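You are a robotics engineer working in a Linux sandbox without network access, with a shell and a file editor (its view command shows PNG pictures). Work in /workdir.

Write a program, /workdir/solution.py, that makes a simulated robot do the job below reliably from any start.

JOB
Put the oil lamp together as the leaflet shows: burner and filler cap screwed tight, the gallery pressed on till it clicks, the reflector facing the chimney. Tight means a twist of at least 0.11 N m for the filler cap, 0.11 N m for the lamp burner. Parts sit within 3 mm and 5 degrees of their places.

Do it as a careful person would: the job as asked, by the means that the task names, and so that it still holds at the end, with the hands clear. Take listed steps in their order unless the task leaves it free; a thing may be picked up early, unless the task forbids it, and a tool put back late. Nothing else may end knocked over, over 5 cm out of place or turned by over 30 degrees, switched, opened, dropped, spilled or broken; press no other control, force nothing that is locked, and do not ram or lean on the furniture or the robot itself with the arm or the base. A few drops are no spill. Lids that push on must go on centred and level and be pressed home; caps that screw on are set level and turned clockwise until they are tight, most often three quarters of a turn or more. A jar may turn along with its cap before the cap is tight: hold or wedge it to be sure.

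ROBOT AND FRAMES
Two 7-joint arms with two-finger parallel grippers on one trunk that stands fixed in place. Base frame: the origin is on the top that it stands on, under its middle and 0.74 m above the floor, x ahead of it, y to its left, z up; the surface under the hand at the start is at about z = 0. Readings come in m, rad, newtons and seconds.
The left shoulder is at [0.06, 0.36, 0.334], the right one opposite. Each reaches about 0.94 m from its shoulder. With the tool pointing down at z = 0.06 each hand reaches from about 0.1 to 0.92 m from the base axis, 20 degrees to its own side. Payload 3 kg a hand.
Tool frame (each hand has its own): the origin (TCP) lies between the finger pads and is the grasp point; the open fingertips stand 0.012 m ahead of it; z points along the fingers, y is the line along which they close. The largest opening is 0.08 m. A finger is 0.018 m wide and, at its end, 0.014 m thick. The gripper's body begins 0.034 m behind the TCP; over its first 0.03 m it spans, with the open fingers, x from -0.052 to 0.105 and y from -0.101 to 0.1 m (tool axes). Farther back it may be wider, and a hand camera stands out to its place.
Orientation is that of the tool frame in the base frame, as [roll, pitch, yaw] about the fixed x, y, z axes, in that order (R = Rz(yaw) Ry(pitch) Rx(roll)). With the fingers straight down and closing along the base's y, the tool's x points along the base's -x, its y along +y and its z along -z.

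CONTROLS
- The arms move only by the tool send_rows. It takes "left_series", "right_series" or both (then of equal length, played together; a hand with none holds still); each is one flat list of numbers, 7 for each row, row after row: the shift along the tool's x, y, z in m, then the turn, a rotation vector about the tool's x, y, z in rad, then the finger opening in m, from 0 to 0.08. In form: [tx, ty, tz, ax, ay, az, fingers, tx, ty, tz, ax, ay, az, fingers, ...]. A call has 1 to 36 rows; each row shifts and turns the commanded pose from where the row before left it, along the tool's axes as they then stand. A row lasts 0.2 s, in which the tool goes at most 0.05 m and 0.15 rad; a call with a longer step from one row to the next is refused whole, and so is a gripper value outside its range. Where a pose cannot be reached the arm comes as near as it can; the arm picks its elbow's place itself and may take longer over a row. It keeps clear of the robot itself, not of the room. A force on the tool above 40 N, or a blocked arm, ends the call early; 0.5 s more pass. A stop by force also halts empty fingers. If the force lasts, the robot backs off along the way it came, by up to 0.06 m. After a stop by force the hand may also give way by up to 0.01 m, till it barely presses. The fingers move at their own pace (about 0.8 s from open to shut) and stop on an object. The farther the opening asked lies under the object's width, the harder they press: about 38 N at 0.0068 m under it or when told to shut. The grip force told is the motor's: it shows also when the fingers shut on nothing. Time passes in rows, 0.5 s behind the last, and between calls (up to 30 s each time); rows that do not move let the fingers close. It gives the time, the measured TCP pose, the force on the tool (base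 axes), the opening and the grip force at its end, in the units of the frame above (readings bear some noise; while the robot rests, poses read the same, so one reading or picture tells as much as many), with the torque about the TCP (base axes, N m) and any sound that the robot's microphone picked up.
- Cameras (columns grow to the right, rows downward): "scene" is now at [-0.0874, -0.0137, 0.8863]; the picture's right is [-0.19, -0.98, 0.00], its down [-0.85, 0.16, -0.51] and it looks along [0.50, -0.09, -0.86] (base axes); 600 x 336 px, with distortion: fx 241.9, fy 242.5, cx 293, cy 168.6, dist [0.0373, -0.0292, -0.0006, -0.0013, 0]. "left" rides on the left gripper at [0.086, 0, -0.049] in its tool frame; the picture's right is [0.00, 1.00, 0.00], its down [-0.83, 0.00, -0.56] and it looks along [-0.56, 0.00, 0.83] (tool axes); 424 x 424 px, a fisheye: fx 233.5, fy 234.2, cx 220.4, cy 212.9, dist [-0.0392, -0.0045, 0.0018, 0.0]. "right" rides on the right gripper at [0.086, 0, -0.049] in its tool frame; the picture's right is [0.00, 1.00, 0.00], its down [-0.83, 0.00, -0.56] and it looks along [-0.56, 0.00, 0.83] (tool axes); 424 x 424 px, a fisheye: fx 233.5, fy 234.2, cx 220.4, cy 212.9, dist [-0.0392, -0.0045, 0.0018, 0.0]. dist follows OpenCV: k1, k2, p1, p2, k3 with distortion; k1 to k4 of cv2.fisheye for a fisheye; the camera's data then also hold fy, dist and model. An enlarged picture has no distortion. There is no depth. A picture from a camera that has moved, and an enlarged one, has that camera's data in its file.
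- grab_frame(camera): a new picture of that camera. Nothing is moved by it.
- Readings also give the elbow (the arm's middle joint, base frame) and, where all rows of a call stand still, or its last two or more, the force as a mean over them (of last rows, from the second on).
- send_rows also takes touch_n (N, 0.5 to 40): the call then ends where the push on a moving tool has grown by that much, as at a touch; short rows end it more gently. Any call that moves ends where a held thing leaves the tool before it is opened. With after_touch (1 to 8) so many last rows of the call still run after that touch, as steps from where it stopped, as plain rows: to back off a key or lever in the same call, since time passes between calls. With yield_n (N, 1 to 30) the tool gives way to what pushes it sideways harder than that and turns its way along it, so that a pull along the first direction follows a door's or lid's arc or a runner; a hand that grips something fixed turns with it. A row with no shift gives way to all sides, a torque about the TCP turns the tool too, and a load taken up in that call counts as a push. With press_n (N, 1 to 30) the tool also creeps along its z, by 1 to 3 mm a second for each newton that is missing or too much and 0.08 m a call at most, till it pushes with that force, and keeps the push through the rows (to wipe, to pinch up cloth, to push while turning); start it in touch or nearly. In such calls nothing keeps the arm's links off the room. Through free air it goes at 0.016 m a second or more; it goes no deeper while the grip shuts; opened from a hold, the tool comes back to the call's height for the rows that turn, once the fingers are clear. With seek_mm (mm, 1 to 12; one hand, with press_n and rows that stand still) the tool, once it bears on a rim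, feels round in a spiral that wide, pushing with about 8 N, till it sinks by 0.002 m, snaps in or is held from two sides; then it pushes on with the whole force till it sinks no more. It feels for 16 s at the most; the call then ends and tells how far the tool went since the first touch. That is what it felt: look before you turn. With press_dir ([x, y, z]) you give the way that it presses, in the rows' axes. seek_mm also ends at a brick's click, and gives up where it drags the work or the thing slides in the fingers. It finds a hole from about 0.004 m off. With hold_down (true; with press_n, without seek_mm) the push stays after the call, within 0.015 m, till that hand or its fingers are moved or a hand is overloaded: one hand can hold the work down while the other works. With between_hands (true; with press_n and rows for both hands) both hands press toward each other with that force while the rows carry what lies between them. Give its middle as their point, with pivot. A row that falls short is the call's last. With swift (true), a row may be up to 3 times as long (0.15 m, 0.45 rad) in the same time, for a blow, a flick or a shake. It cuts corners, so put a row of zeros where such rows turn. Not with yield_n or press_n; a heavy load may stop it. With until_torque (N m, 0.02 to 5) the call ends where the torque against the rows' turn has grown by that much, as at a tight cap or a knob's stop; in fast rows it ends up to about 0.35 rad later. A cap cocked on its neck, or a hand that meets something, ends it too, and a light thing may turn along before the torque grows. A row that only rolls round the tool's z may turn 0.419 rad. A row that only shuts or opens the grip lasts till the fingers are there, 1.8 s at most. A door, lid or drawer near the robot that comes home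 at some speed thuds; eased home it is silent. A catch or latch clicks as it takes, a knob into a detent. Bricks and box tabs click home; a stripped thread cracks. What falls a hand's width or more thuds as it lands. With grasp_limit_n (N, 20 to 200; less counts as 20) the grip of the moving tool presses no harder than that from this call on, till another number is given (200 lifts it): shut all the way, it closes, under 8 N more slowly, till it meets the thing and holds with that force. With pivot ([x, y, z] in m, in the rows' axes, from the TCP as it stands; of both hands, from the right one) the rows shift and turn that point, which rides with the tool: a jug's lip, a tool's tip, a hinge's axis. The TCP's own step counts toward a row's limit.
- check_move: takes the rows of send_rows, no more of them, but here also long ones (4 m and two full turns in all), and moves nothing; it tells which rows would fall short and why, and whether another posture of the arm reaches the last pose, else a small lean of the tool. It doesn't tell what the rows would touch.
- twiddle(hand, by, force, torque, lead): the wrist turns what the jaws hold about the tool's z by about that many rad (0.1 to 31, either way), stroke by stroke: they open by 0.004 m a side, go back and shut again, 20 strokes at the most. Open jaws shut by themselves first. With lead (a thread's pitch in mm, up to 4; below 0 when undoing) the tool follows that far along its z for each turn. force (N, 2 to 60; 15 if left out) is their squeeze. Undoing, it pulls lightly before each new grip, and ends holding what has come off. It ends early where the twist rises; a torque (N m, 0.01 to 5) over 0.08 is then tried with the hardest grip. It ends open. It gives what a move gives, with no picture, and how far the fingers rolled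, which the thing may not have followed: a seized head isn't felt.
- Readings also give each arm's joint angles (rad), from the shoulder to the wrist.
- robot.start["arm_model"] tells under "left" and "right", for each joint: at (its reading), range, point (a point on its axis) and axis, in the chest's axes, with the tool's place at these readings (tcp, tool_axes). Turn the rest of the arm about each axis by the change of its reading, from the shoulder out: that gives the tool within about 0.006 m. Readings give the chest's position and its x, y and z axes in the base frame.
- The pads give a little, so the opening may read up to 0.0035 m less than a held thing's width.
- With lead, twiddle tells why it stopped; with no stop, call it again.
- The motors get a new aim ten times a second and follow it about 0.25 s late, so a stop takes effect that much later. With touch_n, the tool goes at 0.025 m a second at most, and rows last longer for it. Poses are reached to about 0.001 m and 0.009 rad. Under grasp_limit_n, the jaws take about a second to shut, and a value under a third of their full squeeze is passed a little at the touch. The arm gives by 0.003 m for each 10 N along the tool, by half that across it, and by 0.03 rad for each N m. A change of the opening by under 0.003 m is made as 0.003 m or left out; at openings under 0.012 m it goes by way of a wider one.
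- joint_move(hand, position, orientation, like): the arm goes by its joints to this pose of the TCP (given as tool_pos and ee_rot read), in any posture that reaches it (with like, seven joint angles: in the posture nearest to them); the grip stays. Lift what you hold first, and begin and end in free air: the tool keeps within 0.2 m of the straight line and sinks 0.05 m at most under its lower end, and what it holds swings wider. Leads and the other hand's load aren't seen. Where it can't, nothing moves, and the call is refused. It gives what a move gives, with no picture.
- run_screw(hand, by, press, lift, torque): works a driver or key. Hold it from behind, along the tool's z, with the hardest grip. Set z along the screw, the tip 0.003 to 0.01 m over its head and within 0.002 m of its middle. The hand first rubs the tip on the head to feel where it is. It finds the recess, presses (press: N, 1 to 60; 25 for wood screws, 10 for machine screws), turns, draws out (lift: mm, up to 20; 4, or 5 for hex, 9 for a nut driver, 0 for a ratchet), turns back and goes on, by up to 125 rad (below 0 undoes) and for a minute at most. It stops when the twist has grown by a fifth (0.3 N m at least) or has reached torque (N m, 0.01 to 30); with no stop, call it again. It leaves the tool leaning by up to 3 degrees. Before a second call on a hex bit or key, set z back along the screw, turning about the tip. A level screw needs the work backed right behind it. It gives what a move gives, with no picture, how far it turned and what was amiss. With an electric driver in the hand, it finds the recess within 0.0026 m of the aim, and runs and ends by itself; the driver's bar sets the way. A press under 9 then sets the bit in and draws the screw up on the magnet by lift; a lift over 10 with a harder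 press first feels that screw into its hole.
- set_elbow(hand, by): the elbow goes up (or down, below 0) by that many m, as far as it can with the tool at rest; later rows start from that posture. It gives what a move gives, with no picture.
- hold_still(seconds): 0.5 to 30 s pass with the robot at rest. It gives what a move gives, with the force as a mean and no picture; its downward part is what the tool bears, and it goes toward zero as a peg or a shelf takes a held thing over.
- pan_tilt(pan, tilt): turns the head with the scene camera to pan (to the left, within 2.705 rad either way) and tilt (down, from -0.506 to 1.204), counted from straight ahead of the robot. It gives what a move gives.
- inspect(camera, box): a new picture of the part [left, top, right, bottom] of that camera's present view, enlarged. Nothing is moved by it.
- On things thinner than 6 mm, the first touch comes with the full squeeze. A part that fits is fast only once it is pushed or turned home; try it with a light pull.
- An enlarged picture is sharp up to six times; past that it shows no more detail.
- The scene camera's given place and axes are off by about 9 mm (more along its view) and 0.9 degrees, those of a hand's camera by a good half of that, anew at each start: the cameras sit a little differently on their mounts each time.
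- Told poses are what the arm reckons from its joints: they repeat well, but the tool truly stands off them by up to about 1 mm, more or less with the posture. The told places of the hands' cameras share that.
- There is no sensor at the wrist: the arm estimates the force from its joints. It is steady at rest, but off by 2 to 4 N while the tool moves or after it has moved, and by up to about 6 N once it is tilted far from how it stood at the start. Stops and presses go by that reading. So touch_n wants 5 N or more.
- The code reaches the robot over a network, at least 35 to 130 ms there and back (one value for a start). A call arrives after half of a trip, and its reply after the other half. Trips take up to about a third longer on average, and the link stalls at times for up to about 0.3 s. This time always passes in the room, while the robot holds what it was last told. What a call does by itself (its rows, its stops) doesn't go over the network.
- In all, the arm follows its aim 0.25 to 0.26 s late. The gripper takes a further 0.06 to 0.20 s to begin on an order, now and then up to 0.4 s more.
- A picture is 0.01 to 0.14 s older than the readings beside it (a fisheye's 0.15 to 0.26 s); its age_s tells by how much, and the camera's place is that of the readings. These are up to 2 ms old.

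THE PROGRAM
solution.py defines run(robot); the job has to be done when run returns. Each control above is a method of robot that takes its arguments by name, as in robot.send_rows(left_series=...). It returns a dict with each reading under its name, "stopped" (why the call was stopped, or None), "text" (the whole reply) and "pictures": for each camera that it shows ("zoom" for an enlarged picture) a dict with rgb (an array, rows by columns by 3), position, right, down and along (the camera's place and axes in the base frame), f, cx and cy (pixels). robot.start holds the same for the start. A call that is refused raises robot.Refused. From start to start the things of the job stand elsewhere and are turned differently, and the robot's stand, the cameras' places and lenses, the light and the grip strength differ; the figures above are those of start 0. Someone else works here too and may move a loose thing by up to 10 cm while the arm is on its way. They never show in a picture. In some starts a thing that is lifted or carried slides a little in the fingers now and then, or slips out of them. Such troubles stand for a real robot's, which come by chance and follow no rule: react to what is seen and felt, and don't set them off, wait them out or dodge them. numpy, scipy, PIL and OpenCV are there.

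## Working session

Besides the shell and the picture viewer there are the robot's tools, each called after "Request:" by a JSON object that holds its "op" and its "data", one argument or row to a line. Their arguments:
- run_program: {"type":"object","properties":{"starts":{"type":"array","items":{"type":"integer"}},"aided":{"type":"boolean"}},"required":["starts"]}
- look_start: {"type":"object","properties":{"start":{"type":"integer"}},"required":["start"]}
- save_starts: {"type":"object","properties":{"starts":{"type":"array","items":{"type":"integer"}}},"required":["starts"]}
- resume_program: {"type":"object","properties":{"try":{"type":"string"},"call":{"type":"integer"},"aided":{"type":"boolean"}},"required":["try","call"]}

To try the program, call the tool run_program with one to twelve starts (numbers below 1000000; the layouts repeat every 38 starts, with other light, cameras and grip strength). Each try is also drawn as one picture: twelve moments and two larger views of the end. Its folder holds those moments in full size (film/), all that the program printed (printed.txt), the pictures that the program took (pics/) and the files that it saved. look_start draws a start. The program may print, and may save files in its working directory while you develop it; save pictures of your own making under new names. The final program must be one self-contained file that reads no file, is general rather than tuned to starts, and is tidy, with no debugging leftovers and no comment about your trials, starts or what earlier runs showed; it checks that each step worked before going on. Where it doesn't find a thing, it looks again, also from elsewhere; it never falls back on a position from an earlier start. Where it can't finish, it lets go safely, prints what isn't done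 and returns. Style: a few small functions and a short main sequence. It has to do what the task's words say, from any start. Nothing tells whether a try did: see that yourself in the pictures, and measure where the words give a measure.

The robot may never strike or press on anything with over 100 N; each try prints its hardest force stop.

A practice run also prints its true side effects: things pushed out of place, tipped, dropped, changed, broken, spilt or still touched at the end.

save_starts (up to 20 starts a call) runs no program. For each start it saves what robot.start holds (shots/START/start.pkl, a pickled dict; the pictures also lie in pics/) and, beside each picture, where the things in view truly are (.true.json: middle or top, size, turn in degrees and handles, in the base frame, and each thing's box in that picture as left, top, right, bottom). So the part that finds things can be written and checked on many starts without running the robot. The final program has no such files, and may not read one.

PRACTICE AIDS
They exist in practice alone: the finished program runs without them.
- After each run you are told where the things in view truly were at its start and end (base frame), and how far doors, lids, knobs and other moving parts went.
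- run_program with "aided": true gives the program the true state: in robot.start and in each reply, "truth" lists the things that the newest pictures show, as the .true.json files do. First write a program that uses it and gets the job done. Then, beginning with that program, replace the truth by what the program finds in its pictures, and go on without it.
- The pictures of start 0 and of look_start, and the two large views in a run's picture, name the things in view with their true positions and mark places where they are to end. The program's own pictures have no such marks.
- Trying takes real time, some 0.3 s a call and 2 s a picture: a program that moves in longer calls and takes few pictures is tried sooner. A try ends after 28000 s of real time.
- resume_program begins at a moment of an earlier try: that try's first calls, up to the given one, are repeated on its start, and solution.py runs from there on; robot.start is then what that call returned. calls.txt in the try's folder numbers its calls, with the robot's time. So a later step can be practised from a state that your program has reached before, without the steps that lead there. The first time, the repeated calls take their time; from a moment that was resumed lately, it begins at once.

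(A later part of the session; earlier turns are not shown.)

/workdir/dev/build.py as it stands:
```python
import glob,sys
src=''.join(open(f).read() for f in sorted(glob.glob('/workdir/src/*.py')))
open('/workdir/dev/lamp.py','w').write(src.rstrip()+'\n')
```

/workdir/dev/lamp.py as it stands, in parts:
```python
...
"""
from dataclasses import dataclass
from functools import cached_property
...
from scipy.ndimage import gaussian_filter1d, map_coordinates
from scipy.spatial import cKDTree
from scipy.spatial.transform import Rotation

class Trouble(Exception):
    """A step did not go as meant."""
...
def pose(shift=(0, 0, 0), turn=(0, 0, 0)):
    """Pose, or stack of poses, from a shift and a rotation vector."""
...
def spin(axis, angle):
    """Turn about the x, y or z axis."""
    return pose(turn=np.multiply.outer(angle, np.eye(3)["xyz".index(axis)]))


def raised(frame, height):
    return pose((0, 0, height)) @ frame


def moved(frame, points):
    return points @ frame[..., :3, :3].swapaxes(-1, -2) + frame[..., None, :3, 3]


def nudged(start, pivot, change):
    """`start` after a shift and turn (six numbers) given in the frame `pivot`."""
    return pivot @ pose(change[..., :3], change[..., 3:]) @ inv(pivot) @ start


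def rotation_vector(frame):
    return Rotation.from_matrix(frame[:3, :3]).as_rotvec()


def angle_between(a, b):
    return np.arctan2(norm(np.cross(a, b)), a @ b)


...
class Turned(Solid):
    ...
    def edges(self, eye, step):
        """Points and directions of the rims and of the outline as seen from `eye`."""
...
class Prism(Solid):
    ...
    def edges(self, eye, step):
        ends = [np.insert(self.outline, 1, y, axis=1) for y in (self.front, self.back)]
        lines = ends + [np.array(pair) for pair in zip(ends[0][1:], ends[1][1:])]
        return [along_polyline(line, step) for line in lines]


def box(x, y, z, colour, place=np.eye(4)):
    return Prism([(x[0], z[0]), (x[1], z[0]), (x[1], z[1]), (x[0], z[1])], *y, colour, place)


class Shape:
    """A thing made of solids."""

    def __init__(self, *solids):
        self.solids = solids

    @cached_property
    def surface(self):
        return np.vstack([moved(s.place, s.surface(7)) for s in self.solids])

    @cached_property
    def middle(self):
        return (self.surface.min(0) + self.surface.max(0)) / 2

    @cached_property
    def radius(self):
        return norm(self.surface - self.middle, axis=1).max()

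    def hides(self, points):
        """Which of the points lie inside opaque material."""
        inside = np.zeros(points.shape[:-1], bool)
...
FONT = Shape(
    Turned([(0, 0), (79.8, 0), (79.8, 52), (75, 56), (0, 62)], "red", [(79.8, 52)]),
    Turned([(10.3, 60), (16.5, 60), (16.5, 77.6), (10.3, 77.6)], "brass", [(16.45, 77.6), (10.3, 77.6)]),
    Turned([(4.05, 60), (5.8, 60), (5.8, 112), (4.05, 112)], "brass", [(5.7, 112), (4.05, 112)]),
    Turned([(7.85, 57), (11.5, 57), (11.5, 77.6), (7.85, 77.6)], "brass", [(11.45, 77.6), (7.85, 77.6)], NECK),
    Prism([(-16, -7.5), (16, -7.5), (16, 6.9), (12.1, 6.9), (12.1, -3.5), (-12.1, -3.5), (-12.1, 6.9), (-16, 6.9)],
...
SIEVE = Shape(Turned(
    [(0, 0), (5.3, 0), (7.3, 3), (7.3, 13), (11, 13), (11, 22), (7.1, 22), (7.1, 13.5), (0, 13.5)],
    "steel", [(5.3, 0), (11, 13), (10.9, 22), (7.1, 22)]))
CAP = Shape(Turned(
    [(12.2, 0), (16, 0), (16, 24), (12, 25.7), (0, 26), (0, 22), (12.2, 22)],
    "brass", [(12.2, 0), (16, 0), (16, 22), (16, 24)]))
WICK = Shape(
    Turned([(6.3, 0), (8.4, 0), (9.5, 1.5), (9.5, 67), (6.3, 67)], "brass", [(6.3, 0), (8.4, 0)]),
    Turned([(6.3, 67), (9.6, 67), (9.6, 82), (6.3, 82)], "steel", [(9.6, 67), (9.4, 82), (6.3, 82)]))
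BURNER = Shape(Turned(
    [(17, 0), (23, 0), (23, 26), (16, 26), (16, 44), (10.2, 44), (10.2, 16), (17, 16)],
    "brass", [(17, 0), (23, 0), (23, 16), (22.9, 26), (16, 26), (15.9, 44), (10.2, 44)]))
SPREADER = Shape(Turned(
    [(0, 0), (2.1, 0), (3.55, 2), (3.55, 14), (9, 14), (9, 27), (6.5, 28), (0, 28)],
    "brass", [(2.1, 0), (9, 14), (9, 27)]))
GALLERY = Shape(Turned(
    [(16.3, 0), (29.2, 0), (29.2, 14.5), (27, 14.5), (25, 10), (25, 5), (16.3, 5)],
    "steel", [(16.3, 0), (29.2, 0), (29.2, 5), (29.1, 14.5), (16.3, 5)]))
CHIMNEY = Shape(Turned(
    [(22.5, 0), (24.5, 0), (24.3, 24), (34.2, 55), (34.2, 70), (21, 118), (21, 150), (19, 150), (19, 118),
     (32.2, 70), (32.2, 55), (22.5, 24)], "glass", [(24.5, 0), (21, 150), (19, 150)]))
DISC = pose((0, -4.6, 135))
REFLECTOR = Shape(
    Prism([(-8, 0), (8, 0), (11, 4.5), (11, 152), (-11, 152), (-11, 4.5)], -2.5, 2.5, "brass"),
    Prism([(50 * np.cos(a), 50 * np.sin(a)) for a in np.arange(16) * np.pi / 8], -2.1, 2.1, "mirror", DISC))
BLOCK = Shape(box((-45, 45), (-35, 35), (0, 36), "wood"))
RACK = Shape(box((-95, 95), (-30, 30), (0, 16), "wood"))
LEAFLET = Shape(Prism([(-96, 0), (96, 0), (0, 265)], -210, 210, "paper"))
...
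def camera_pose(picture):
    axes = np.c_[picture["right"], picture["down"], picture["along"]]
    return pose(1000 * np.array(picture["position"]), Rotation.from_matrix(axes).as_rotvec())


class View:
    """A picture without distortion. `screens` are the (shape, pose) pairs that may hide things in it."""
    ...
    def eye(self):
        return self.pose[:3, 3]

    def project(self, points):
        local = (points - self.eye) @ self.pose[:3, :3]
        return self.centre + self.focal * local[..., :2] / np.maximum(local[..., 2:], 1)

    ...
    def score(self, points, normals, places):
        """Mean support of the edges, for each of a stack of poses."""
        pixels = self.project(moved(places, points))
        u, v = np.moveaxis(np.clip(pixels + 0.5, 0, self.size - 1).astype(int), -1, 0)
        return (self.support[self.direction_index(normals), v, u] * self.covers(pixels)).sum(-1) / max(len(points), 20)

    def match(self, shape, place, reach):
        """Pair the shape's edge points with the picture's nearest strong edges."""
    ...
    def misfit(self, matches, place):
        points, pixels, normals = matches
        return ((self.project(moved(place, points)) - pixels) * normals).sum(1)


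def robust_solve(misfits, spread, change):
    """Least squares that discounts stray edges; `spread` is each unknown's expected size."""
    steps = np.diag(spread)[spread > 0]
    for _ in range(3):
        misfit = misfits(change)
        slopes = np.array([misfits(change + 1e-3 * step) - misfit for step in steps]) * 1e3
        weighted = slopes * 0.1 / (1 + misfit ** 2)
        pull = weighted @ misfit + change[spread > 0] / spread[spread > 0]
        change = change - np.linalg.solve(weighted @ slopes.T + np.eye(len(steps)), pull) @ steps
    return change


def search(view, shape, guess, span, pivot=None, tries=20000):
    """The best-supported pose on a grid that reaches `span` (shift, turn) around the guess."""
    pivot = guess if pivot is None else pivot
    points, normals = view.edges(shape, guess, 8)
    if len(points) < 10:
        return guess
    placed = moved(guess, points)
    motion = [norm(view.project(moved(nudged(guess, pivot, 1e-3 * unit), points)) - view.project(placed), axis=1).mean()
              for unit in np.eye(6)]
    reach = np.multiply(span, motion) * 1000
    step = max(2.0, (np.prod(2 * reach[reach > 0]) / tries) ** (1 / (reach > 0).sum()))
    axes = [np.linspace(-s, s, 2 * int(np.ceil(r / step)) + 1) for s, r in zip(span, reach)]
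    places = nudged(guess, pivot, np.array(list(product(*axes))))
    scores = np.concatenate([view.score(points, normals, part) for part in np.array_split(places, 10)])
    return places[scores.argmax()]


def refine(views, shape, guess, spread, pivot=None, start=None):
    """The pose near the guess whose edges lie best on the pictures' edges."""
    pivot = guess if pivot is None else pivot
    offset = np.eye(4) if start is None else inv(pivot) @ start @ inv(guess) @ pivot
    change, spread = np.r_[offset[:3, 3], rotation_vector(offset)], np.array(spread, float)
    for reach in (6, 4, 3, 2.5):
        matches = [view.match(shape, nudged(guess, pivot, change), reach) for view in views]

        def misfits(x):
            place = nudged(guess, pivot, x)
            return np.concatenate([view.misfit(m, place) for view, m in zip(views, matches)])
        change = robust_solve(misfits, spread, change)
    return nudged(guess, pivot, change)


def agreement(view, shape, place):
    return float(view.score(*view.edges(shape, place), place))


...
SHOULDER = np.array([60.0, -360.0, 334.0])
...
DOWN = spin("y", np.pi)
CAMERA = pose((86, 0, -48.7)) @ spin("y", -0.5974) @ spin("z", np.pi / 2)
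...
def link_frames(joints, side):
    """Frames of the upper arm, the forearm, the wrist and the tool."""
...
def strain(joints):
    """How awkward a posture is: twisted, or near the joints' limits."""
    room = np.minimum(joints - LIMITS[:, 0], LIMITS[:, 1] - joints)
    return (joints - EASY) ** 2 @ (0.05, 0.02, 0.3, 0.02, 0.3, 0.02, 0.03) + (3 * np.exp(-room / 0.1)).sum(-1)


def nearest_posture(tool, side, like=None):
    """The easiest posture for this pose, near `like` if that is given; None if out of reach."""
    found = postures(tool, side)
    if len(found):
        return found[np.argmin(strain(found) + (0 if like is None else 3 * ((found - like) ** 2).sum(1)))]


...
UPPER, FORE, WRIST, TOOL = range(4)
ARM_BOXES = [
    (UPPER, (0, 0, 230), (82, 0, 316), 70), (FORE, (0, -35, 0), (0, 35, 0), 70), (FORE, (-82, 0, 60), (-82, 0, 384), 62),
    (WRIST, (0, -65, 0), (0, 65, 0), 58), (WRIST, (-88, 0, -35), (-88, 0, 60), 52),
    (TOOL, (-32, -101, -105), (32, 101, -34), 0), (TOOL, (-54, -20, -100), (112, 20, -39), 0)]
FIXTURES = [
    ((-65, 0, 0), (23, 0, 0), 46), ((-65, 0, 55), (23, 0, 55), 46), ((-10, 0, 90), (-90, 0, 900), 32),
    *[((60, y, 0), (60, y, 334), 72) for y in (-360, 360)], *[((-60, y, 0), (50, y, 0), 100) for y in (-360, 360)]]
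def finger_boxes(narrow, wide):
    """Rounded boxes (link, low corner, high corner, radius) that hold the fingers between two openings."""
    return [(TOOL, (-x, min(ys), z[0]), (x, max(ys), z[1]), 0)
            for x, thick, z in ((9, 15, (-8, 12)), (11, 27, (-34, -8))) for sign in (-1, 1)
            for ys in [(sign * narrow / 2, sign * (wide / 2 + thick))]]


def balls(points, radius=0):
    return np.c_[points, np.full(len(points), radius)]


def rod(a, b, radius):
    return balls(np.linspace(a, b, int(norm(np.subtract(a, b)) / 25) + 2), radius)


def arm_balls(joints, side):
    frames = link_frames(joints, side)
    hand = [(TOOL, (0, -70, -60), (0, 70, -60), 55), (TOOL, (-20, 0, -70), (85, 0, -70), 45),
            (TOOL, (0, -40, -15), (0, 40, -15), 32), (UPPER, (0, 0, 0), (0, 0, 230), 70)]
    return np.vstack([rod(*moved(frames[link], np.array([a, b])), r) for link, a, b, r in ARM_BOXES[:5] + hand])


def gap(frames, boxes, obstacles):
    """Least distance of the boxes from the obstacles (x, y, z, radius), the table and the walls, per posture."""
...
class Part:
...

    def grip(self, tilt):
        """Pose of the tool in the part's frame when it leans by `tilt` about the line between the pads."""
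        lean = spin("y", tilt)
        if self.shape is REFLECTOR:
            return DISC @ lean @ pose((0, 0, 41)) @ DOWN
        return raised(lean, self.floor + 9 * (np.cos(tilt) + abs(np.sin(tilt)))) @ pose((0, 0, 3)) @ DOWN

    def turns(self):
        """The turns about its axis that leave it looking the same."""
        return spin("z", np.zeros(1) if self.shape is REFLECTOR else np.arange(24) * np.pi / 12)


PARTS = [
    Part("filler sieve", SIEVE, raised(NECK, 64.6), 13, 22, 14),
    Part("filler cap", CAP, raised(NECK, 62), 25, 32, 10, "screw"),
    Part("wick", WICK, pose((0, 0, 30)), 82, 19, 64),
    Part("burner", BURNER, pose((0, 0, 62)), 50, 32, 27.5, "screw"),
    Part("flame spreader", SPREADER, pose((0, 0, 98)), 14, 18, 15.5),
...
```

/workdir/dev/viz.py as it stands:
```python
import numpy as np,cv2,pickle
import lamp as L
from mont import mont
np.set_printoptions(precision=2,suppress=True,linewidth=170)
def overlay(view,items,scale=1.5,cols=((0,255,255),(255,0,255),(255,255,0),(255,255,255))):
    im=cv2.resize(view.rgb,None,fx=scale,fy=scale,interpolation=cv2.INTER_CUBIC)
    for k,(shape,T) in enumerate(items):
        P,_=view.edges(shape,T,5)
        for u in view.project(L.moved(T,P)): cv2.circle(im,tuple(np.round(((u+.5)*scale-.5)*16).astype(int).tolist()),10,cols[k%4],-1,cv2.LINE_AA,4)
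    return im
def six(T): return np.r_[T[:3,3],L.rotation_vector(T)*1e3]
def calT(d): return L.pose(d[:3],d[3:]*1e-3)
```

```bash
cd /workdir && python3 - <<'EOF'
s=open('src/b_shapes.py').read()
s=s.replace('''    @cached_property
    def surface(self):
        return np.vstack([moved(s.place, s.surface(7)) for s in self.solids])
''','''    def plus(self, other, place):
        """This shape with another one fixed to it."""
        added = [copy(solid) for solid in other.solids]
        for solid in added:
            solid.place = place @ solid.place
        return Shape(*self.solids, *added)

    @cached_property
    def surface(self):
        return np.vstack([moved(s.place, s.surface(np.clip(np.ptp(s.outline, axis=0).max() / 12, 6, 15)))
                          for s in self.solids])
''')
s=s.replace('"glass", [(24.5, 0), (21, 150), (19, 150)]','"glass", [(24.5, 0), (21, 150), (19, 150)]')
open('src/b_shapes.py','w').write(s)
s=open('src/a_head.py').read()
s=s.replace("from dataclasses","from copy import copy\nfrom dataclasses").replace("from scipy.spatial import cKDTree\n","")
open('src/a_head.py','w').write(s)
s=open('src/c_fit.py').read()
a=s.index('def search'); b=s.index('def refine')
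s=s[:a]+'''def search(view, shape, guess, span, pivot=None, tries=15000):
    """The best-supported pose on ever finer grids that reach `span` (shift, turn) around the guess."""
    pivot, span = guess if pivot is None else pivot, np.array(span, float)
    while True:
        points, normals = view.edges(shape, guess, 8)
        if len(points) < 10:
            return guess
        pixels = view.project(moved(nudged(guess, pivot, 1e-3 * np.eye(7, 6)), points))
        reach = 1000 * span * norm(pixels[:6] - pixels[6], axis=2).mean(1)
        step = max(2.0, (np.prod(2 * reach[reach > 0]) / tries) ** (1 / (reach > 0).sum()))
        counts = np.ceil(reach / step).astype(int)
        places = nudged(guess, pivot, np.array(list(product(*map(np.linspace, -span, span, 2 * counts + 1)))))
        coarse = view.reduced(2 / step)
        scores = np.concatenate([coarse.score(points, normals, part) for part in np.array_split(places, 10)])
        best = places[scores.argmax()]
        if step == 2:
            return best
        guess, pivot, span = best, best @ inv(guess) @ pivot, span * np.minimum(1.5 / np.maximum(counts, 1), 0.7)


'''+s[b:]
s=s.replace('''    def project(self, points):''','''    def reduced(self, scale):
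        """The same view with fewer pixels."""
        if scale >= 1:
            return self
        view = View.__new__(View)
        view.rgb = cv2.resize(self.rgb, None, fx=scale, fy=scale, interpolation=cv2.INTER_AREA)
        view.focal, view.centre = self.focal * scale, (self.centre + 0.5) * scale - 0.5
        view.size, view.pose, view.screens = np.array(view.rgb.shape[1::-1]), self.pose, self.screens
        return view

    def project(self, points):''')
s=s.replace("def robust_solve(misfits, spread, change):","def robust_solve(misfits, spread, change, rounds=3):").replace("    for _ in range(3):\n        misfit =","    for _ in range(rounds):\n        misfit =")
s+='''def calibrate(views, shape, places):
    """The camera's offset from its told place, and the shape's pose, from views around it.

    `places` are the poses that fit each view alone."""
    spread, change = np.array([6, 6, 6, 0.015, 0.015, 0.015, 15, 15, 0.3, 0, 0, 0.1]), np.zeros(12)
    anchor = pose((*places[0][:2, 3], 0), (0, 0, heading(places[0])))

    def misfits(x):
        for view in views:
            view.pose = view.told @ pose(x[:3], x[3:6])
        return np.concatenate([view.misfit(m, anchor @ pose(x[6:9], x[9:])) for view, m in zip(views, matches)])
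    for rounds in (12, 4, 4):
        matches = [view.match(shape, place, 2.5) for view, place in zip(views, places)]
        change = robust_solve(misfits, spread, change, rounds)
        misfits(change)
        places = [anchor @ pose(change[6:9], change[9:])] * len(views)
    return pose(change[:3], change[3:6]), places[0]


'''
open('src/c_fit.py','w').write(s)
s=open('src/a_head.py').read()
s=s.replace('''def angle_between''','''def heading(frame):
    return np.arctan2(frame[1, 0], frame[0, 0])


def angle_between''')
open('src/a_head.py','w').write(s)
EOF
cat > src/f_robot.py <<'EOF'
# ---------------------------------------------------------------- driving an arm

class Arm:
    """One arm with its gripper and camera. `grip` is the pose of the `held` part in the tool's frame."""

    def __init__(self, robot, name, side):
        self.robot, self.name, self.side = robot, name, side
        self.lens = robot.start["pictures"][name]
        self.correction = np.eye(4)
        self.held = self.grip = None
        self.opening = 80
        self.read(robot.start)

    def read(self, reply):
        position, angles, self.joints, width, self.force, self.torque = (
            np.array(reply[f"{self.name}_{key}"])
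            for key in ("tool_pos", "ee_rot", "joint angles", "width", "wrist_force", "ft_torque"))
        self.tool = pose(1000 * position, Rotation.from_euler("xyz", angles).as_rotvec())
        self.width, self.settled = 1000 * width, False
        return reply

    def boxes(self):
        """The arm, its fingers and what they hold, as rounded boxes."""
        load = [] if self.held is None else [(self.grip, *corners, 0) for corners in self.held.shape.bounds]
        return ARM_BOXES + finger_boxes(self.width, self.width) + load

    def follow(self, poses, **options):
        """One row to each pose in turn, counted from where the tool stands."""
        steps = [inv(a) @ b for a, b in zip([self.tool, *poses], poses)]
        series = [float(n) for s in steps for n in (*s[:3, 3] / 1000, *rotation_vector(s), self.opening / 1000)]
        return self.read(self.robot.send_rows(**{f"{self.name}_series": series}, **options))

    def glide(self, goal, step=25, **options):
        """Go straight to a nearby pose."""
        shift, turn = goal[:3, 3] - self.tool[:3, 3], rotation_vector(inv(self.tool) @ goal)
        shares = np.linspace(0, 1, int(max(norm(shift) / step, norm(turn) / 0.12)) + 2)[1:, None]
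        return self.follow(pose(shares * shift) @ self.tool @ pose(turn=shares * turn), **options)

    def swing(self, joints):
        """Go to a posture by the joints."""
        tool = link_frames(joints, self.side)[TOOL]
        return self.read(self.robot.joint_move(
            hand=self.name, position=(tool[:3, 3] / 1000).tolist(), like=joints.tolist(),
            orientation=Rotation.from_matrix(tool[:3, :3]).as_euler("xyz").tolist()))

    def set_fingers(self, opening, **options):
        self.opening = min(opening, 80)
        return self.follow([self.tool], **options)

    def look(self, points, margin, screens=()):
        """An enlarged view of these points and a margin around them."""
        if not self.settled:
            self.read(self.robot.hold_still(seconds=0.6))
        local = moved(inv(self.tool @ CAMERA @ self.correction), np.atleast_2d(points))
        aside = norm(local[:, :2], axis=1) + 1e-9
        angle = np.arctan2(aside, local[:, 2])
        scale = self.lens["f"] * angle * (1 + self.lens["dist"][0] * angle ** 2 + self.lens["dist"][1] * angle ** 4)
        pixels = local[:, :2] * (scale / aside)[:, None] + (self.lens["cx"], self.lens["cy"])
        limit = len(self.lens["rgb"])
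        half = np.clip(np.ptp(pixels, axis=0).max() / 2 + margin * self.lens["f"] / norm(local, axis=1).mean(), 32, limit / 2)
        middle = np.clip((pixels.min(0) + pixels.max(0)) / 2, half, limit - half)
        box_ = np.r_[middle - half, middle + half].round().astype(int).tolist()
        picture = self.robot.inspect(camera=self.name, box=box_)["pictures"]["zoom"]
        self.tool, self.settled = camera_pose(picture) @ inv(CAMERA), True
        fingers = Shape(*[box(*zip(low, high), "black") for _, low, high, _ in finger_boxes(self.width, self.width)])
        load = [] if self.held is None else [(self.held.shape, self.tool @ self.grip)]
        return View(picture, self.correction, [*screens, *load, (fingers, self.tool)])


EOF
cat > src/g_cell.py <<'EOF'
# ---------------------------------------------------------------- the robot among the things

@dataclass
class Way:
    """A clear approach: from the posture `hover` straight down to the pose `tool`."""
    cost: float
    tool: np.ndarray
    hover: np.ndarray


class Cell:
    """Both arms, the poses of the loose things by their shapes, and the parts that are on the lamp."""

    def __init__(self, robot):
        self.robot = robot
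        self.arms = [Arm(robot, "left", 1), Arm(robot, "right", -1)]
        self.places, self.fitted = {}, []

    def things(self, without=None):
        on_lamp = [(part.shape, self.places[FONT] @ part.seat) for part in self.fitted]
        return [thing for thing in [*self.places.items(), *on_lamp] if thing[0] is not without]

    def lamp(self):
        shape = FONT
        for part in self.fitted:
            shape = shape.plus(part.shape, part.seat)
        return shape

    def obstacles(self, without=None, arms=()):
        return np.vstack([rod(*fixture) for fixture in FIXTURES] + [arm_balls(a.joints, a.side) for a in arms]
                         + [balls(moved(place, shape.surface)) for shape, place in self.things(without)])

    def other(self, arm):
        return self.arms[arm is self.arms[0]]

    def travel(self, arm, goal):
        """Go to a posture, by the lowest route that keeps well clear of everything."""
        obstacles, boxes = self.obstacles(arms=[self.other(arm)]), arm.boxes()

        def above(joints, level):
            tool = link_frames(joints, arm.side)[TOOL]
            return nearest_posture(raised(tool, max(0, level - tool[2, 3])), arm.side, joints)

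        def gaps(route):
            path = np.vstack([split(a, b, 0.06) for a, b in zip(route[:-1], route[1:])])
            return gap(link_frames(path, arm.side), boxes, obstacles)
        wanted = min(30, gap(link_frames(np.array([arm.joints, goal]), arm.side), boxes, obstacles).min() - 2)
        routes = [[arm.joints, goal]] + [[arm.joints, above(arm.joints, level), *via, above(goal, level), goal]
                                         for via in ([], [READY]) for level in (180, 250, 320, 390, 460)]
        best, widest = None, min(wanted, 4)
        for route in routes:
            width = -np.inf if any(joints is None for joints in route) else gaps(route).min()
            if width >= widest:
                best, widest = route, width
            if widest >= wanted and best is not None:
                break
        if best is None:
            raise Trouble("no clear route")
        for a, b in zip(best[:-1], best[1:]):
            for joints in split(a, b, 1.2) if abs(a - b).max() > 0.02 else []:
                stopped = arm.swing(joints)["stopped"]
                if stopped:
                    raise Trouble(stopped)

    def park(self, arm):
        if abs(arm.joints - PARKED).max() > 0.3:
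            self.travel(arm, PARKED)

    def go(self, arm, goal):
        self.park(self.other(arm))
        self.travel(arm, goal)


READY = np.array([0.39, 0, 0, 1.7, 0, 1.4, 0.39])
PARKED = np.array([-0.45, -0.3, 0, 1.85, 0, 1.59, -0.45])


def split(a, b, step):
    """Postures from after `a` up to `b`, no joint moving more than `step` between them."""
    return np.linspace(a, b, int(abs(a - b).max() / step) + 2)[1:]


def approach(arm, tool, lift, fingers, obstacles):
    """The way down to a tool pose from `lift` above it, or None if it is out of reach or not clear."""
    low = nearest_posture(tool, arm.side)
    hover = None if low is None else nearest_posture(raised(tool, lift), arm.side, low)
    if hover is None or abs(hover - low).max() > 0.8:
        return None
    frames = link_frames(np.linspace(low, hover, 5), arm.side)
    tight = gap(frames, fingers, obstacles).min()
    room = gap(frames, ARM_BOXES, obstacles).min() if tight > 0.5 else 0
    if room > 3:
        return Way(max(strain(low), strain(hover)) + 3 * np.exp(-room / 8) + np.exp(-tight / 3), tool, hover)


def best_approach(arm, tools, lift, fingers, obstacles):
    ways = [approach(arm, tool, lift, fingers, obstacles) for tool in tools]
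    return min(filter(None, ways), key=lambda way: way.cost, default=None)


EOF
python3 - <<'EOF'
s=open('/workdir/src/b_shapes.py').read()
s=s.replace('''    @cached_property
    def middle''','''    @cached_property
    def bounds(self):
        """Lowest and highest corner of each solid."""
        return [(points.min(0), points.max(0)) for points in (moved(s.place, s.surface(6)) for s in self.solids)]

    @cached_property
    def middle''')
open('/workdir/src/b_shapes.py','w').write(s)
EOF
python3 dev/build.py; cd dev; python3 -c "
from viz import *
from lamp import *
for q in (READY,PARKED): print(link_frames(q,-1)[:,:3,3], link_frames(q,-1)[3,:3,2])
"
```

```text
[[  60.   -360.    334.  ]
 [ 136.3  -328.63  650.  ]
 [ 498.34 -179.82  682.34]
 [ 587.62 -143.12  479.17]] [ 0.04  0.02 -1.  ]
[[  60.   -360.    334.  ]
 [  46.88 -353.66  660.27]
 [ 391.03 -519.91  750.73]
 [ 470.57 -558.33  543.87]] [ 0. -0. -1.]
```

```bash
cd /workdir && cat > src/h_look.py <<'EOF'
# ---------------------------------------------------------------- measuring with a hand's camera

def corners_of(shape, place):
    return moved(place, shape.surface[::5])


def fit_standing(view, shape, guess, reach, free_height=0.3):
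    """The pose of a thing that stands within `reach` of the guess, and how well the picture bears it out."""
    turn = 0.01 * reach * (shape not in ROUND)
    lean = 0.02 * (shape in (WICK, REFLECTOR))
    start = search(view, shape, guess, (reach, reach, 2 * free_height * (free_height > 1), 0, 0, turn))
    place = refine([view], shape, start, (3, 3, free_height, lean, lean, turn / 4))
    return place, agreement(view, shape, place)


def calibrate_on_font(cell, arm):
    """Find how the hand's camera sits on its mount, by looking at the font from four sides."""
    obstacles, centre = cell.obstacles(), cell.places[FONT][:3, 3]
    outward = (centre - SHOULDER * (1, -arm.side, 1)) * (1, 1, 0)
    spot = centre + outward * max(0, 330 / norm(outward) - 1) + (0, 0, 190)
    hovers = []
    for yaw in np.arange(24) * np.pi / 12:
        ways = (approach(arm, pose(spot + (0, 0, lift), (0, 0, yaw)) @ DOWN, 0, finger_boxes(80, 80), obstacles)
                for lift in (0, 50, 100))
        hovers += [way.hover for way in ways if way and way.cost < 2.5][:1]
    hovers.sort(key=lambda joints: joints[6])
    views, places = [], []
    for index in np.linspace(0, len(hovers) - 1, 4).astype(int):
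        cell.go(arm, hovers[index])
        view = arm.look(corners_of(FONT, cell.places[FONT]), 30, cell.things(FONT))
        start = search(view, FONT, cell.places[FONT], (35, 35, 12, 0, 0, 0.3))
        places.append(refine([view], FONT, start, (3, 3, 3, 0.015, 0.015, 0.03)))
        views.append(view)
        print('cal', arm.name, six(places[-1]), round(agreement(view, FONT, places[-1]), 2))  # DBG
        log(view, 'cal', FONT, places[-1])  # DBG
    arm.correction, cell.places[FONT] = calibrate(views, FONT, places)
    print('cal', six(arm.correction), six(cell.places[FONT]), [round(agreement(v, FONT, cell.places[FONT]), 2) for v in views])  # DBG


def measure_loose(cell, arm, shape):
    guess = cell.places[shape]
    view = arm.look(corners_of(shape, guess), 30, cell.things(shape))
    cell.places[shape], quality = fit_standing(view, shape, guess, 28)
    print('  loose', six(cell.places[shape]), round(quality, 2))  # DBG
    log(view, 'loose', shape, cell.places[shape])  # DBG


def measure_lamp(cell, arm, part):
    lamp, guess = cell.lamp(), cell.places[FONT]
    screens = [thing for thing in cell.places.items() if thing[0] is not FONT]
    whole = arm.look(corners_of(lamp, guess), 15, screens)
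    place, quality = fit_standing(whole, lamp, guess, 12)
    mouth = moved(place @ part.seat, np.array([(0, 0, 10), (0, 0, part.entry)]))
    close = arm.look(mouth, 32, screens)
    cell.places[FONT] = refine([whole, close], lamp, place, (2, 2, 0.3, 0, 0, 0.02))
    print('  lamp', six(inv(guess) @ place), six(inv(guess) @ cell.places[FONT]), round(quality, 2))  # DBG
    log(whole, 'whole', lamp, cell.places[FONT]); log(close, 'close', lamp, cell.places[FONT])  # DBG


def measure_held(cell, arm):
    shape = arm.held.shape
    view = arm.look(corners_of(shape, arm.tool @ arm.grip), 10)
    guess = arm.tool @ arm.grip
    start = search(view, shape, guess, (3, 0, 8, 0, 0.1, 0), arm.tool)
    place = refine([view], shape, guess, (1, 0.3, 3, 0.01, 0.05, 0.01), arm.tool, start)
    arm.grip = inv(arm.tool) @ place
    print('  held', six(inv(arm.tool) @ place @ inv(guess) @ arm.tool), arm.grip[:3, 3].round(2), round(agreement(view, shape, place), 2))  # DBG
    log(view, 'held', shape, place)  # DBG


def measure_fitted(cell, arm, part):
    """Pose of a part on the lamp, counted from its seat."""
    seat = cell.places[FONT] @ part.seat
    view = arm.look(corners_of(part.shape, seat), 15, cell.things(part.shape))
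    start = search(view, part.shape, seat, (2, 2, 12, 0, 0, 0))
    place = refine([view], part.shape, seat, (0.7, 0.7, 5, 0.02, 0.02, 0.02 * (part.shape not in ROUND)), start=start)
    print('  fitted', six(inv(seat) @ place), round(agreement(view, part.shape, place), 2))  # DBG
    log(view, 'fitted', part.shape, place)  # DBG
    return inv(seat) @ place


EOF
cat > src/j_job.py <<'EOF'
# ---------------------------------------------------------------- the job

def choose_grip(cell, part):
    """The arm and the way down to a grip with which the part can be both taken and fitted."""
    obstacles, options = cell.obstacles(part.shape), []
    place, seat = cell.places[part.shape], cell.places[FONT] @ part.seat
    for tilt, penalty in part.tilts():
        if options and min(options)[0] < penalty + 1:
            break
        for arm, grip in product(cell.arms, part.grips(tilt)):
            tools = [t for t in place @ part.turns() @ grip if abs(t[2, 1]) < 0.15 and t[2, 2] < -0.2]
            take = best_approach(arm, tools, 60, finger_boxes(part.width, min(80, part.width + 22)), obstacles)
            put = take and best_approach(arm, seat @ part.turns() @ grip, part.entry + 35,
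                                         finger_boxes(part.width, part.width + 8), obstacles)
            if put:
                options.append((take.cost + put.cost + penalty, len(options), arm, take))
    if not options:
        raise Trouble("no clear way to grip it")
    return min(options)[2:]


def pick(cell, part):
    arm, way = choose_grip(cell, part)
    grip = inv(cell.places[part.shape]) @ way.tool
    print(part.name, arm.name, 'cost', round(way.cost, 2), 'tilt', round(np.arccos(-way.tool[2, 2]), 2), way.hover.round(2))  # DBG
    cell.go(arm, way.hover)
    arm.set_fingers(part.width + 22)
    measure_loose(cell, arm, part.shape)
    place = cell.places[part.shape]
    arm.glide(raised(place @ grip, 25))
    reply = arm.glide(place @ grip, touch_n=10)
    print('  down', six(inv(place @ grip) @ arm.tool), reply['stopped'])  # DBG
    reply = arm.set_fingers(0, grasp_limit_n=30)
    print('  grip', arm.width, reply[arm.name + '_grasp_force'], arm.force)  # DBG
    arm.held, arm.grip = part, inv(arm.tool) @ cell.places.pop(part.shape)
    arm.glide(raised(arm.tool, 60))
    return arm


def insert(cell, arm, part):
    way = best_approach(arm, cell.places[FONT] @ part.seat @ part.turns() @ inv(arm.grip), part.entry + 35,
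                        finger_boxes(part.width, part.width + 8), cell.obstacles())
    seat = inv(cell.places[FONT]) @ way.tool @ arm.grip
    cell.go(arm, way.hover)
    measure_held(cell, arm)
    measure_lamp(cell, arm, part)
    goal = cell.places[FONT] @ seat @ inv(arm.grip)
    for _ in range(3):
        arm.glide(raised(goal, part.entry + 4))
        read = arm.tool  # DBG
        view = arm.look(goal[:3, 3], 40)
        print('  over', six(inv(raised(goal, part.entry + 4) @ arm.grip) @ arm.tool @ arm.grip), 'read', six(inv(arm.tool) @ read))  # DBG
    reply = arm.glide(raised(goal, -6), step=5, touch_n=8)
    print('  in', six(inv(goal @ arm.grip) @ arm.tool @ arm.grip), arm.force, reply['stopped'], sounds(reply))  # DBG
    if part.fastening == "click":
        reply = arm.follow([arm.tool] * 12, press_n=28)
        print('  press', six(inv(goal @ arm.grip) @ arm.tool @ arm.grip), arm.force, reply['stopped'], sounds(reply))  # DBG
    if part.fastening == "screw":
        for stroke in range(7):
            axis = cell.places[FONT] @ part.seat
            poses = [axis @ spin("z", -a) @ inv(axis) @ arm.tool for a in np.arange(1, 11) * 0.12]
            before = arm.tool
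            reply = arm.follow(poses, press_n=6, until_torque=0.2)
            print('  turn', six(inv(before) @ arm.tool), (inv(goal @ arm.grip) @ arm.tool @ arm.grip)[2, 3].round(1), arm.force, arm.torque, reply['stopped'], sounds(reply))  # DBG
            if reply['stopped']:
                break
            arm.set_fingers(part.width + 8)
            arm.glide(pose(arm.tool[:3, 3] - before[:3, 3]) @ before)
            arm.set_fingers(0, grasp_limit_n=200)
    arm.set_fingers(part.width + 8)
    arm.held = None
    cell.fitted.append(part)
    arm.glide(raised(arm.tool, 60))
    measure_fitted(cell, arm, part)


def run(robot):
    cell = Cell(robot)
    survey(cell)
    for arm in cell.arms:
        calibrate_on_font(cell, arm)
    for part in PARTS:
        insert(cell, pick(cell, part), part)
EOF
python3 - <<'EOF'
s=open('/workdir/src/e_parts.py').read()
a=s.index('    def grip(self'); b=s.index('    def turns')
s=s[:a]+'''    def tilts(self):
        """How far the tool may lean about the line between the pads, each with what speaks against it."""
        if self.shape is REFLECTOR:
            return [(1.05, 0), (0.9, 0.3), (1.2, 0.4), (0.75, 1), (1.35, 1.5)]
        return [(0, 0), (0.3, 2.5), (0.6, 3.5), (0.8, 4.5), (0.95, 5), (1.1, 6)]

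    def grips(self, tilt):
        """Poses of the tool in the part's frame, leaning to either side."""
        leans = spin("y", np.unique([-tilt, tilt]))
        if self.shape is REFLECTOR:
            return DISC @ leans @ pose((0, 0, 41)) @ DOWN @ spin("z", np.array([0, np.pi]))
        return raised(leans, self.floor + 9 * (np.cos(tilt) + np.sin(tilt))) @ pose((0, 0, 3)) @ DOWN

'''+s[b:]
s=s.replace("PARTS = [","ROUND = (SIEVE, CAP, WICK, BURNER, SPREADER, GALLERY, CHIMNEY)\nPARTS = [")
open('/workdir/src/e_parts.py','w').write(s)
EOF
cat > dev/aided.py <<'EOF'
"""dev wrapper: logging + truth survey"""
import sys,pickle,traceback,time; sys.path.insert(0,'/workdir/dev')
import numpy as np
import lamp as L
from lamp import *
np.set_printoptions(precision=2,suppress=True,linewidth=200)
NAMES={'filler sieve':SIEVE,'filler cap':CAP,'round wick':WICK,'lamp burner':BURNER,'flame spreader':SPREADER,'chimney gallery':GALLERY,'glass chimney':CHIMNEY,'lamp reflector':REFLECTOR,'oil lamp font':FONT,'slotted block':BLOCK,'lamp parts rack':RACK,'lamp leaflet':LEAFLET}
KEY={v:k for k,v in NAMES.items()}
LOG=[]; STATE={}
def six(T): return np.r_[T[:3,3],rotation_vector(T)*1e3]
def log(view,tag,shape=None,place=None):
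    c=STATE.get('cell')
    LOG.append(dict(rgb=view.rgb,focal=view.focal,centre=view.centre,told=view.told,view=view,tag=tag,shape=KEY.get(shape,'lamp'),place=place,
        fitted=[p.name for p in c.fitted] if c else [],font=c.places.get(FONT) if c else None,screens=[(KEY[s],p) for s,p in view.screens if s in KEY],
        arms=[(a.tool,a.width,a.joints,a.correction) for a in c.arms] if c else None,n=STATE.get('n')))
def sounds(r): return [k if v is None or v=='' else (k,v) for k,v in r.items() if not k.startswith(('left_','right_','chest','head')) and k not in('clock','stopped','text','pictures','truth')]
def places(T):
    W={}
    for n,sh in NAMES.items():
        if n not in T: continue
        t=T[n]; g=pose([*np.array(t['centre'][:2])*1e3,t['foot_top_z'][0]*1e3],[0,0,np.radians(t['yaw'])])
        if sh is FONT: g=g@pose([10.6,-7.3,0])
        if sh is REFLECTOR: g=g@pose([0,2.2,0])
        if sh is LEAFLET: g=g@spin('z',np.pi/2)
        W[sh]=g
    return W
def truth_survey(cell):
    T={t['name']:t for t in cell.robot.start['truth']}
    for a in cell.arms: a.swing(nearest_posture(pose((500,180*a.side,420))@DOWN,a.side))
    cell.robot.pan_tilt(pan=0,tilt=1.15); cell.robot.hold_still(seconds=.6)
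    r=cell.robot.grab_frame(camera='scene'); P=r['pictures']['scene']; T.update({t['name']:t for t in r.get('truth',[])}); v=View(P); log(v,'scene')
    if STATE.get('tiles',True):
      for x,y in product((150,450),(400,130,-130,-400)):
        u=v.project(np.array([x,y,0.])); w=P['f']*.27; h=w*.56
        r=cell.robot.inspect(camera='scene',box=[int(u[0]-w),int(u[1]-h),int(u[0]+w),int(u[1]+h)]); T.update({t['name']:t for t in r.get('truth',[])})
        log(View(r['pictures']['zoom']),'tile')
    STATE['truth']=T; cell.places=places(T)
L.six,L.log,L.sounds=six,log,sounds
class Counter:
    def __init__(s,r): s._r=r; s.start=r.start; s.Refused=r.Refused; STATE['n']=0
    def __getattr__(s,k):
        f=getattr(s._r,k)
        def g(**a): STATE['n']+=1; return f(**a)
        return g
_init=Cell.__init__
def init(self,robot): _init(self,robot); STATE['cell']=self
Cell.__init__=init
def main(robot,fn=None,aided=True):
    if aided: L.survey=truth_survey
    t=time.time()
    try: (fn or L.run)(Counter(robot))
    except Exception: traceback.print_exc(file=sys.stdout)
    for e in LOG: e['pose']=e.pop('view').pose
    pickle.dump((LOG,STATE.get('truth')),open('log.pkl','wb')); print('real',round(time.time()-t),'cpu',round(time.process_time()),'calls',STATE['n'])
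EOF
cat > solution.py <<'EOF'
import sys; sys.path.insert(0,'/workdir/dev')
import aided
def run(robot): aided.main(robot)
EOF
python3 dev/build.py; python3 -c "import solution"
```

```text
(no output)
```

Request:
{"op": "run_program", "data": {
  "starts": [20],
  "aided": true
}}

```text
start 20: the program ran to its end; ended at 449 s after 337 calls; force stops 0; side effects: none; picture: runs/010_start20/film.png
truly, at the start (base frame, m): oil lamp font middle [0.181, -0.049, 0.056], turned -5.0 degrees; filler sieve middle [0.429, -0.107, 0.011], turned 143.0 degrees; round wick middle [0.46, 0.198, 0.045], turned -94.0 degrees; flame spreader middle [0.371, -0.159, 0.014], turned -16.0 degrees; glass chimney middle [0.244, -0.24, 0.075], turned -96.0 degrees; lamp reflector middle [0.409, -0.414, 0.097], turned -54.0 degrees; filler cap middle [0.362, 0.163, 0.013], turned -117.0 degrees; lamp burner middle [0.346, -0.054, 0.022], turned 98.0 degrees; chimney gallery middle [0.365, -0.243, 0.013], turned -8.0 degrees; lamp leaflet middle [0.653, -0.048, 0.133], turned -89.0 degrees; lamp parts rack middle [0.456, 0.128, 0.008], turned -94.0 degrees; slotted block middle [0.411, -0.412, 0.018], turned -54.0 degrees
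truly, at the end (base frame, m): oil lamp font middle [0.186, -0.048, 0.056], turned -1.0 degrees; filler sieve middle [0.253, -0.055, 0.076], turned 179.0 degrees; round wick middle [0.231, 0.004, 0.071], turned 151.0 degrees; flame spreader middle [0.196, -0.055, 0.112], turned 43.0 degrees; glass chimney middle [0.199, -0.067, 0.178], turned -97.0 degrees; lamp reflector middle [0.193, -0.009, 0.136], turned 10.0 degrees; filler cap middle [0.353, 0.109, 0.016], turned 144.0 degrees; lamp burner middle [0.196, -0.055, 0.091], turned 32.0 degrees; chimney gallery middle [0.196, -0.055, 0.108], turned 34.0 degrees; lamp parts rack middle [0.456, 0.128, 0.008], turned -94.0 degrees
llow a turn about the tool's z of", [3.491, -2.967]), ('heard', 'snap')]
  fitted [-0.65 -1.25  4.05  5.26 -5.84  0.  ] 0.74
chimney left cost 0.04 tilt 0.0 [ 1.18  0.39  0.1   1.9  -0.05  0.85 -0.63]
  loose [  244.08  -241.33    -0.09    -0.      -0.   -1675.52] 0.56
  down [ 0.43 -0.36  0.81 -1.59  0.   -1.72] None
  grip 42.3 27.2 [0.4 1.5 0. ]
  held [-0.04 -0.51 -1.43 -0.1  26.5   0.33] [  3.44   0.57 135.71] 0.55
  lamp [ 0.76  1.62 -0.06  0.    0.   12.98] [ 0.76  1.68 -0.25  0.    0.   13.19] 0.54
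  over [-0.69  0.3  -0.12  5.41  2.22 -3.88] read [-0.41 -0.9  -0.44  0.54 -0.04  0.02]
  over [ 0.24 -0.64 -0.17 -2.92  2.67  5.25] read [-0.58 -1.16 -0.37  1.4  -0.34  0.38]
  over [-0.14 -0.76  0.25 -3.21  2.54 -3.78] read [-0.86 -1.   -0.45  1.14 -0.12  0.36]
  in [ 0.94 -1.25 15.64 -4.73 -6.5  -4.12] [0.6 1.  0.9] stopped in row 7 (left hand): the force on the tool changed by as much as was asked; the commanded pose now lies on the row's line, as far along as the tool got [("left joints allow a turn about the tool's z of", [3.142, -2.793]), ('stopped in row 7 (left hand)', "the force on the tool changed by as much as was asked; the commanded pose now lies on the row's line, as far along as the tool got")]
  fitted [-0.48 -0.68  3.64  1.37  3.79 -0.  ] 0.28
reflector right cost 0.42 tilt 1.05 [-0.5   0.24  0.04  2.16  0.41  1.72 -2.81]
  loose [ 408.1  -406.9     4.      5.95    2.19 -966.27] 0.69
  down [ 0.48 -0.31  1.02 -1.89 -3.49  0.47] None
  grip 3.8 24.5 [ 1.1  0.2 -0.1]
  held [ -0.21  -0.08  -3.19   3.77 -30.93   3.67] [113.4   -4.67 107.17] 0.76
  lamp [ -7.91  -6.56   0.09   0.     0.   115.27] [ -7.84  -6.65   0.18   0.     0.   109.99] 0.48
  over [-0.18 -0.37 -0.51 -0.43  0.86 -1.12] read [ 0.49 -0.01  0.71 -1.66 -0.58 -1.38]
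  over [-0.18 -0.36 -0.41 -0.38  0.86 -1.12] read [-0.04  0.22  1.    1.02 -1.58 -0.3 ]
  over [-0.35 -0.03  0.39 -0.39  0.91 -1.18] read [-0.17  0.54  0.85  0.97 -1.53 -0.33]
  in [-0.56  0.33 45.32  0.92  1.45 -0.69] [ 0.3 -0.4  1.7] stopped in row 3 (right hand): the force on the tool changed by as much as was asked; the commanded pose now lies on the row's line, as far along as the tool got [("right joints allow a turn about the tool's z of", [4.712, -1.047]), ('stopped in row 3 (right hand)', "the force on the tool changed by as much as was asked; the commanded pose now lies on the row's line, as far along as the tool got")]
  fitted [  0.08  -0.01  -8.77 -14.06  10.24  -0.03] 0.37
real 1638 cpu 50 calls 337
```

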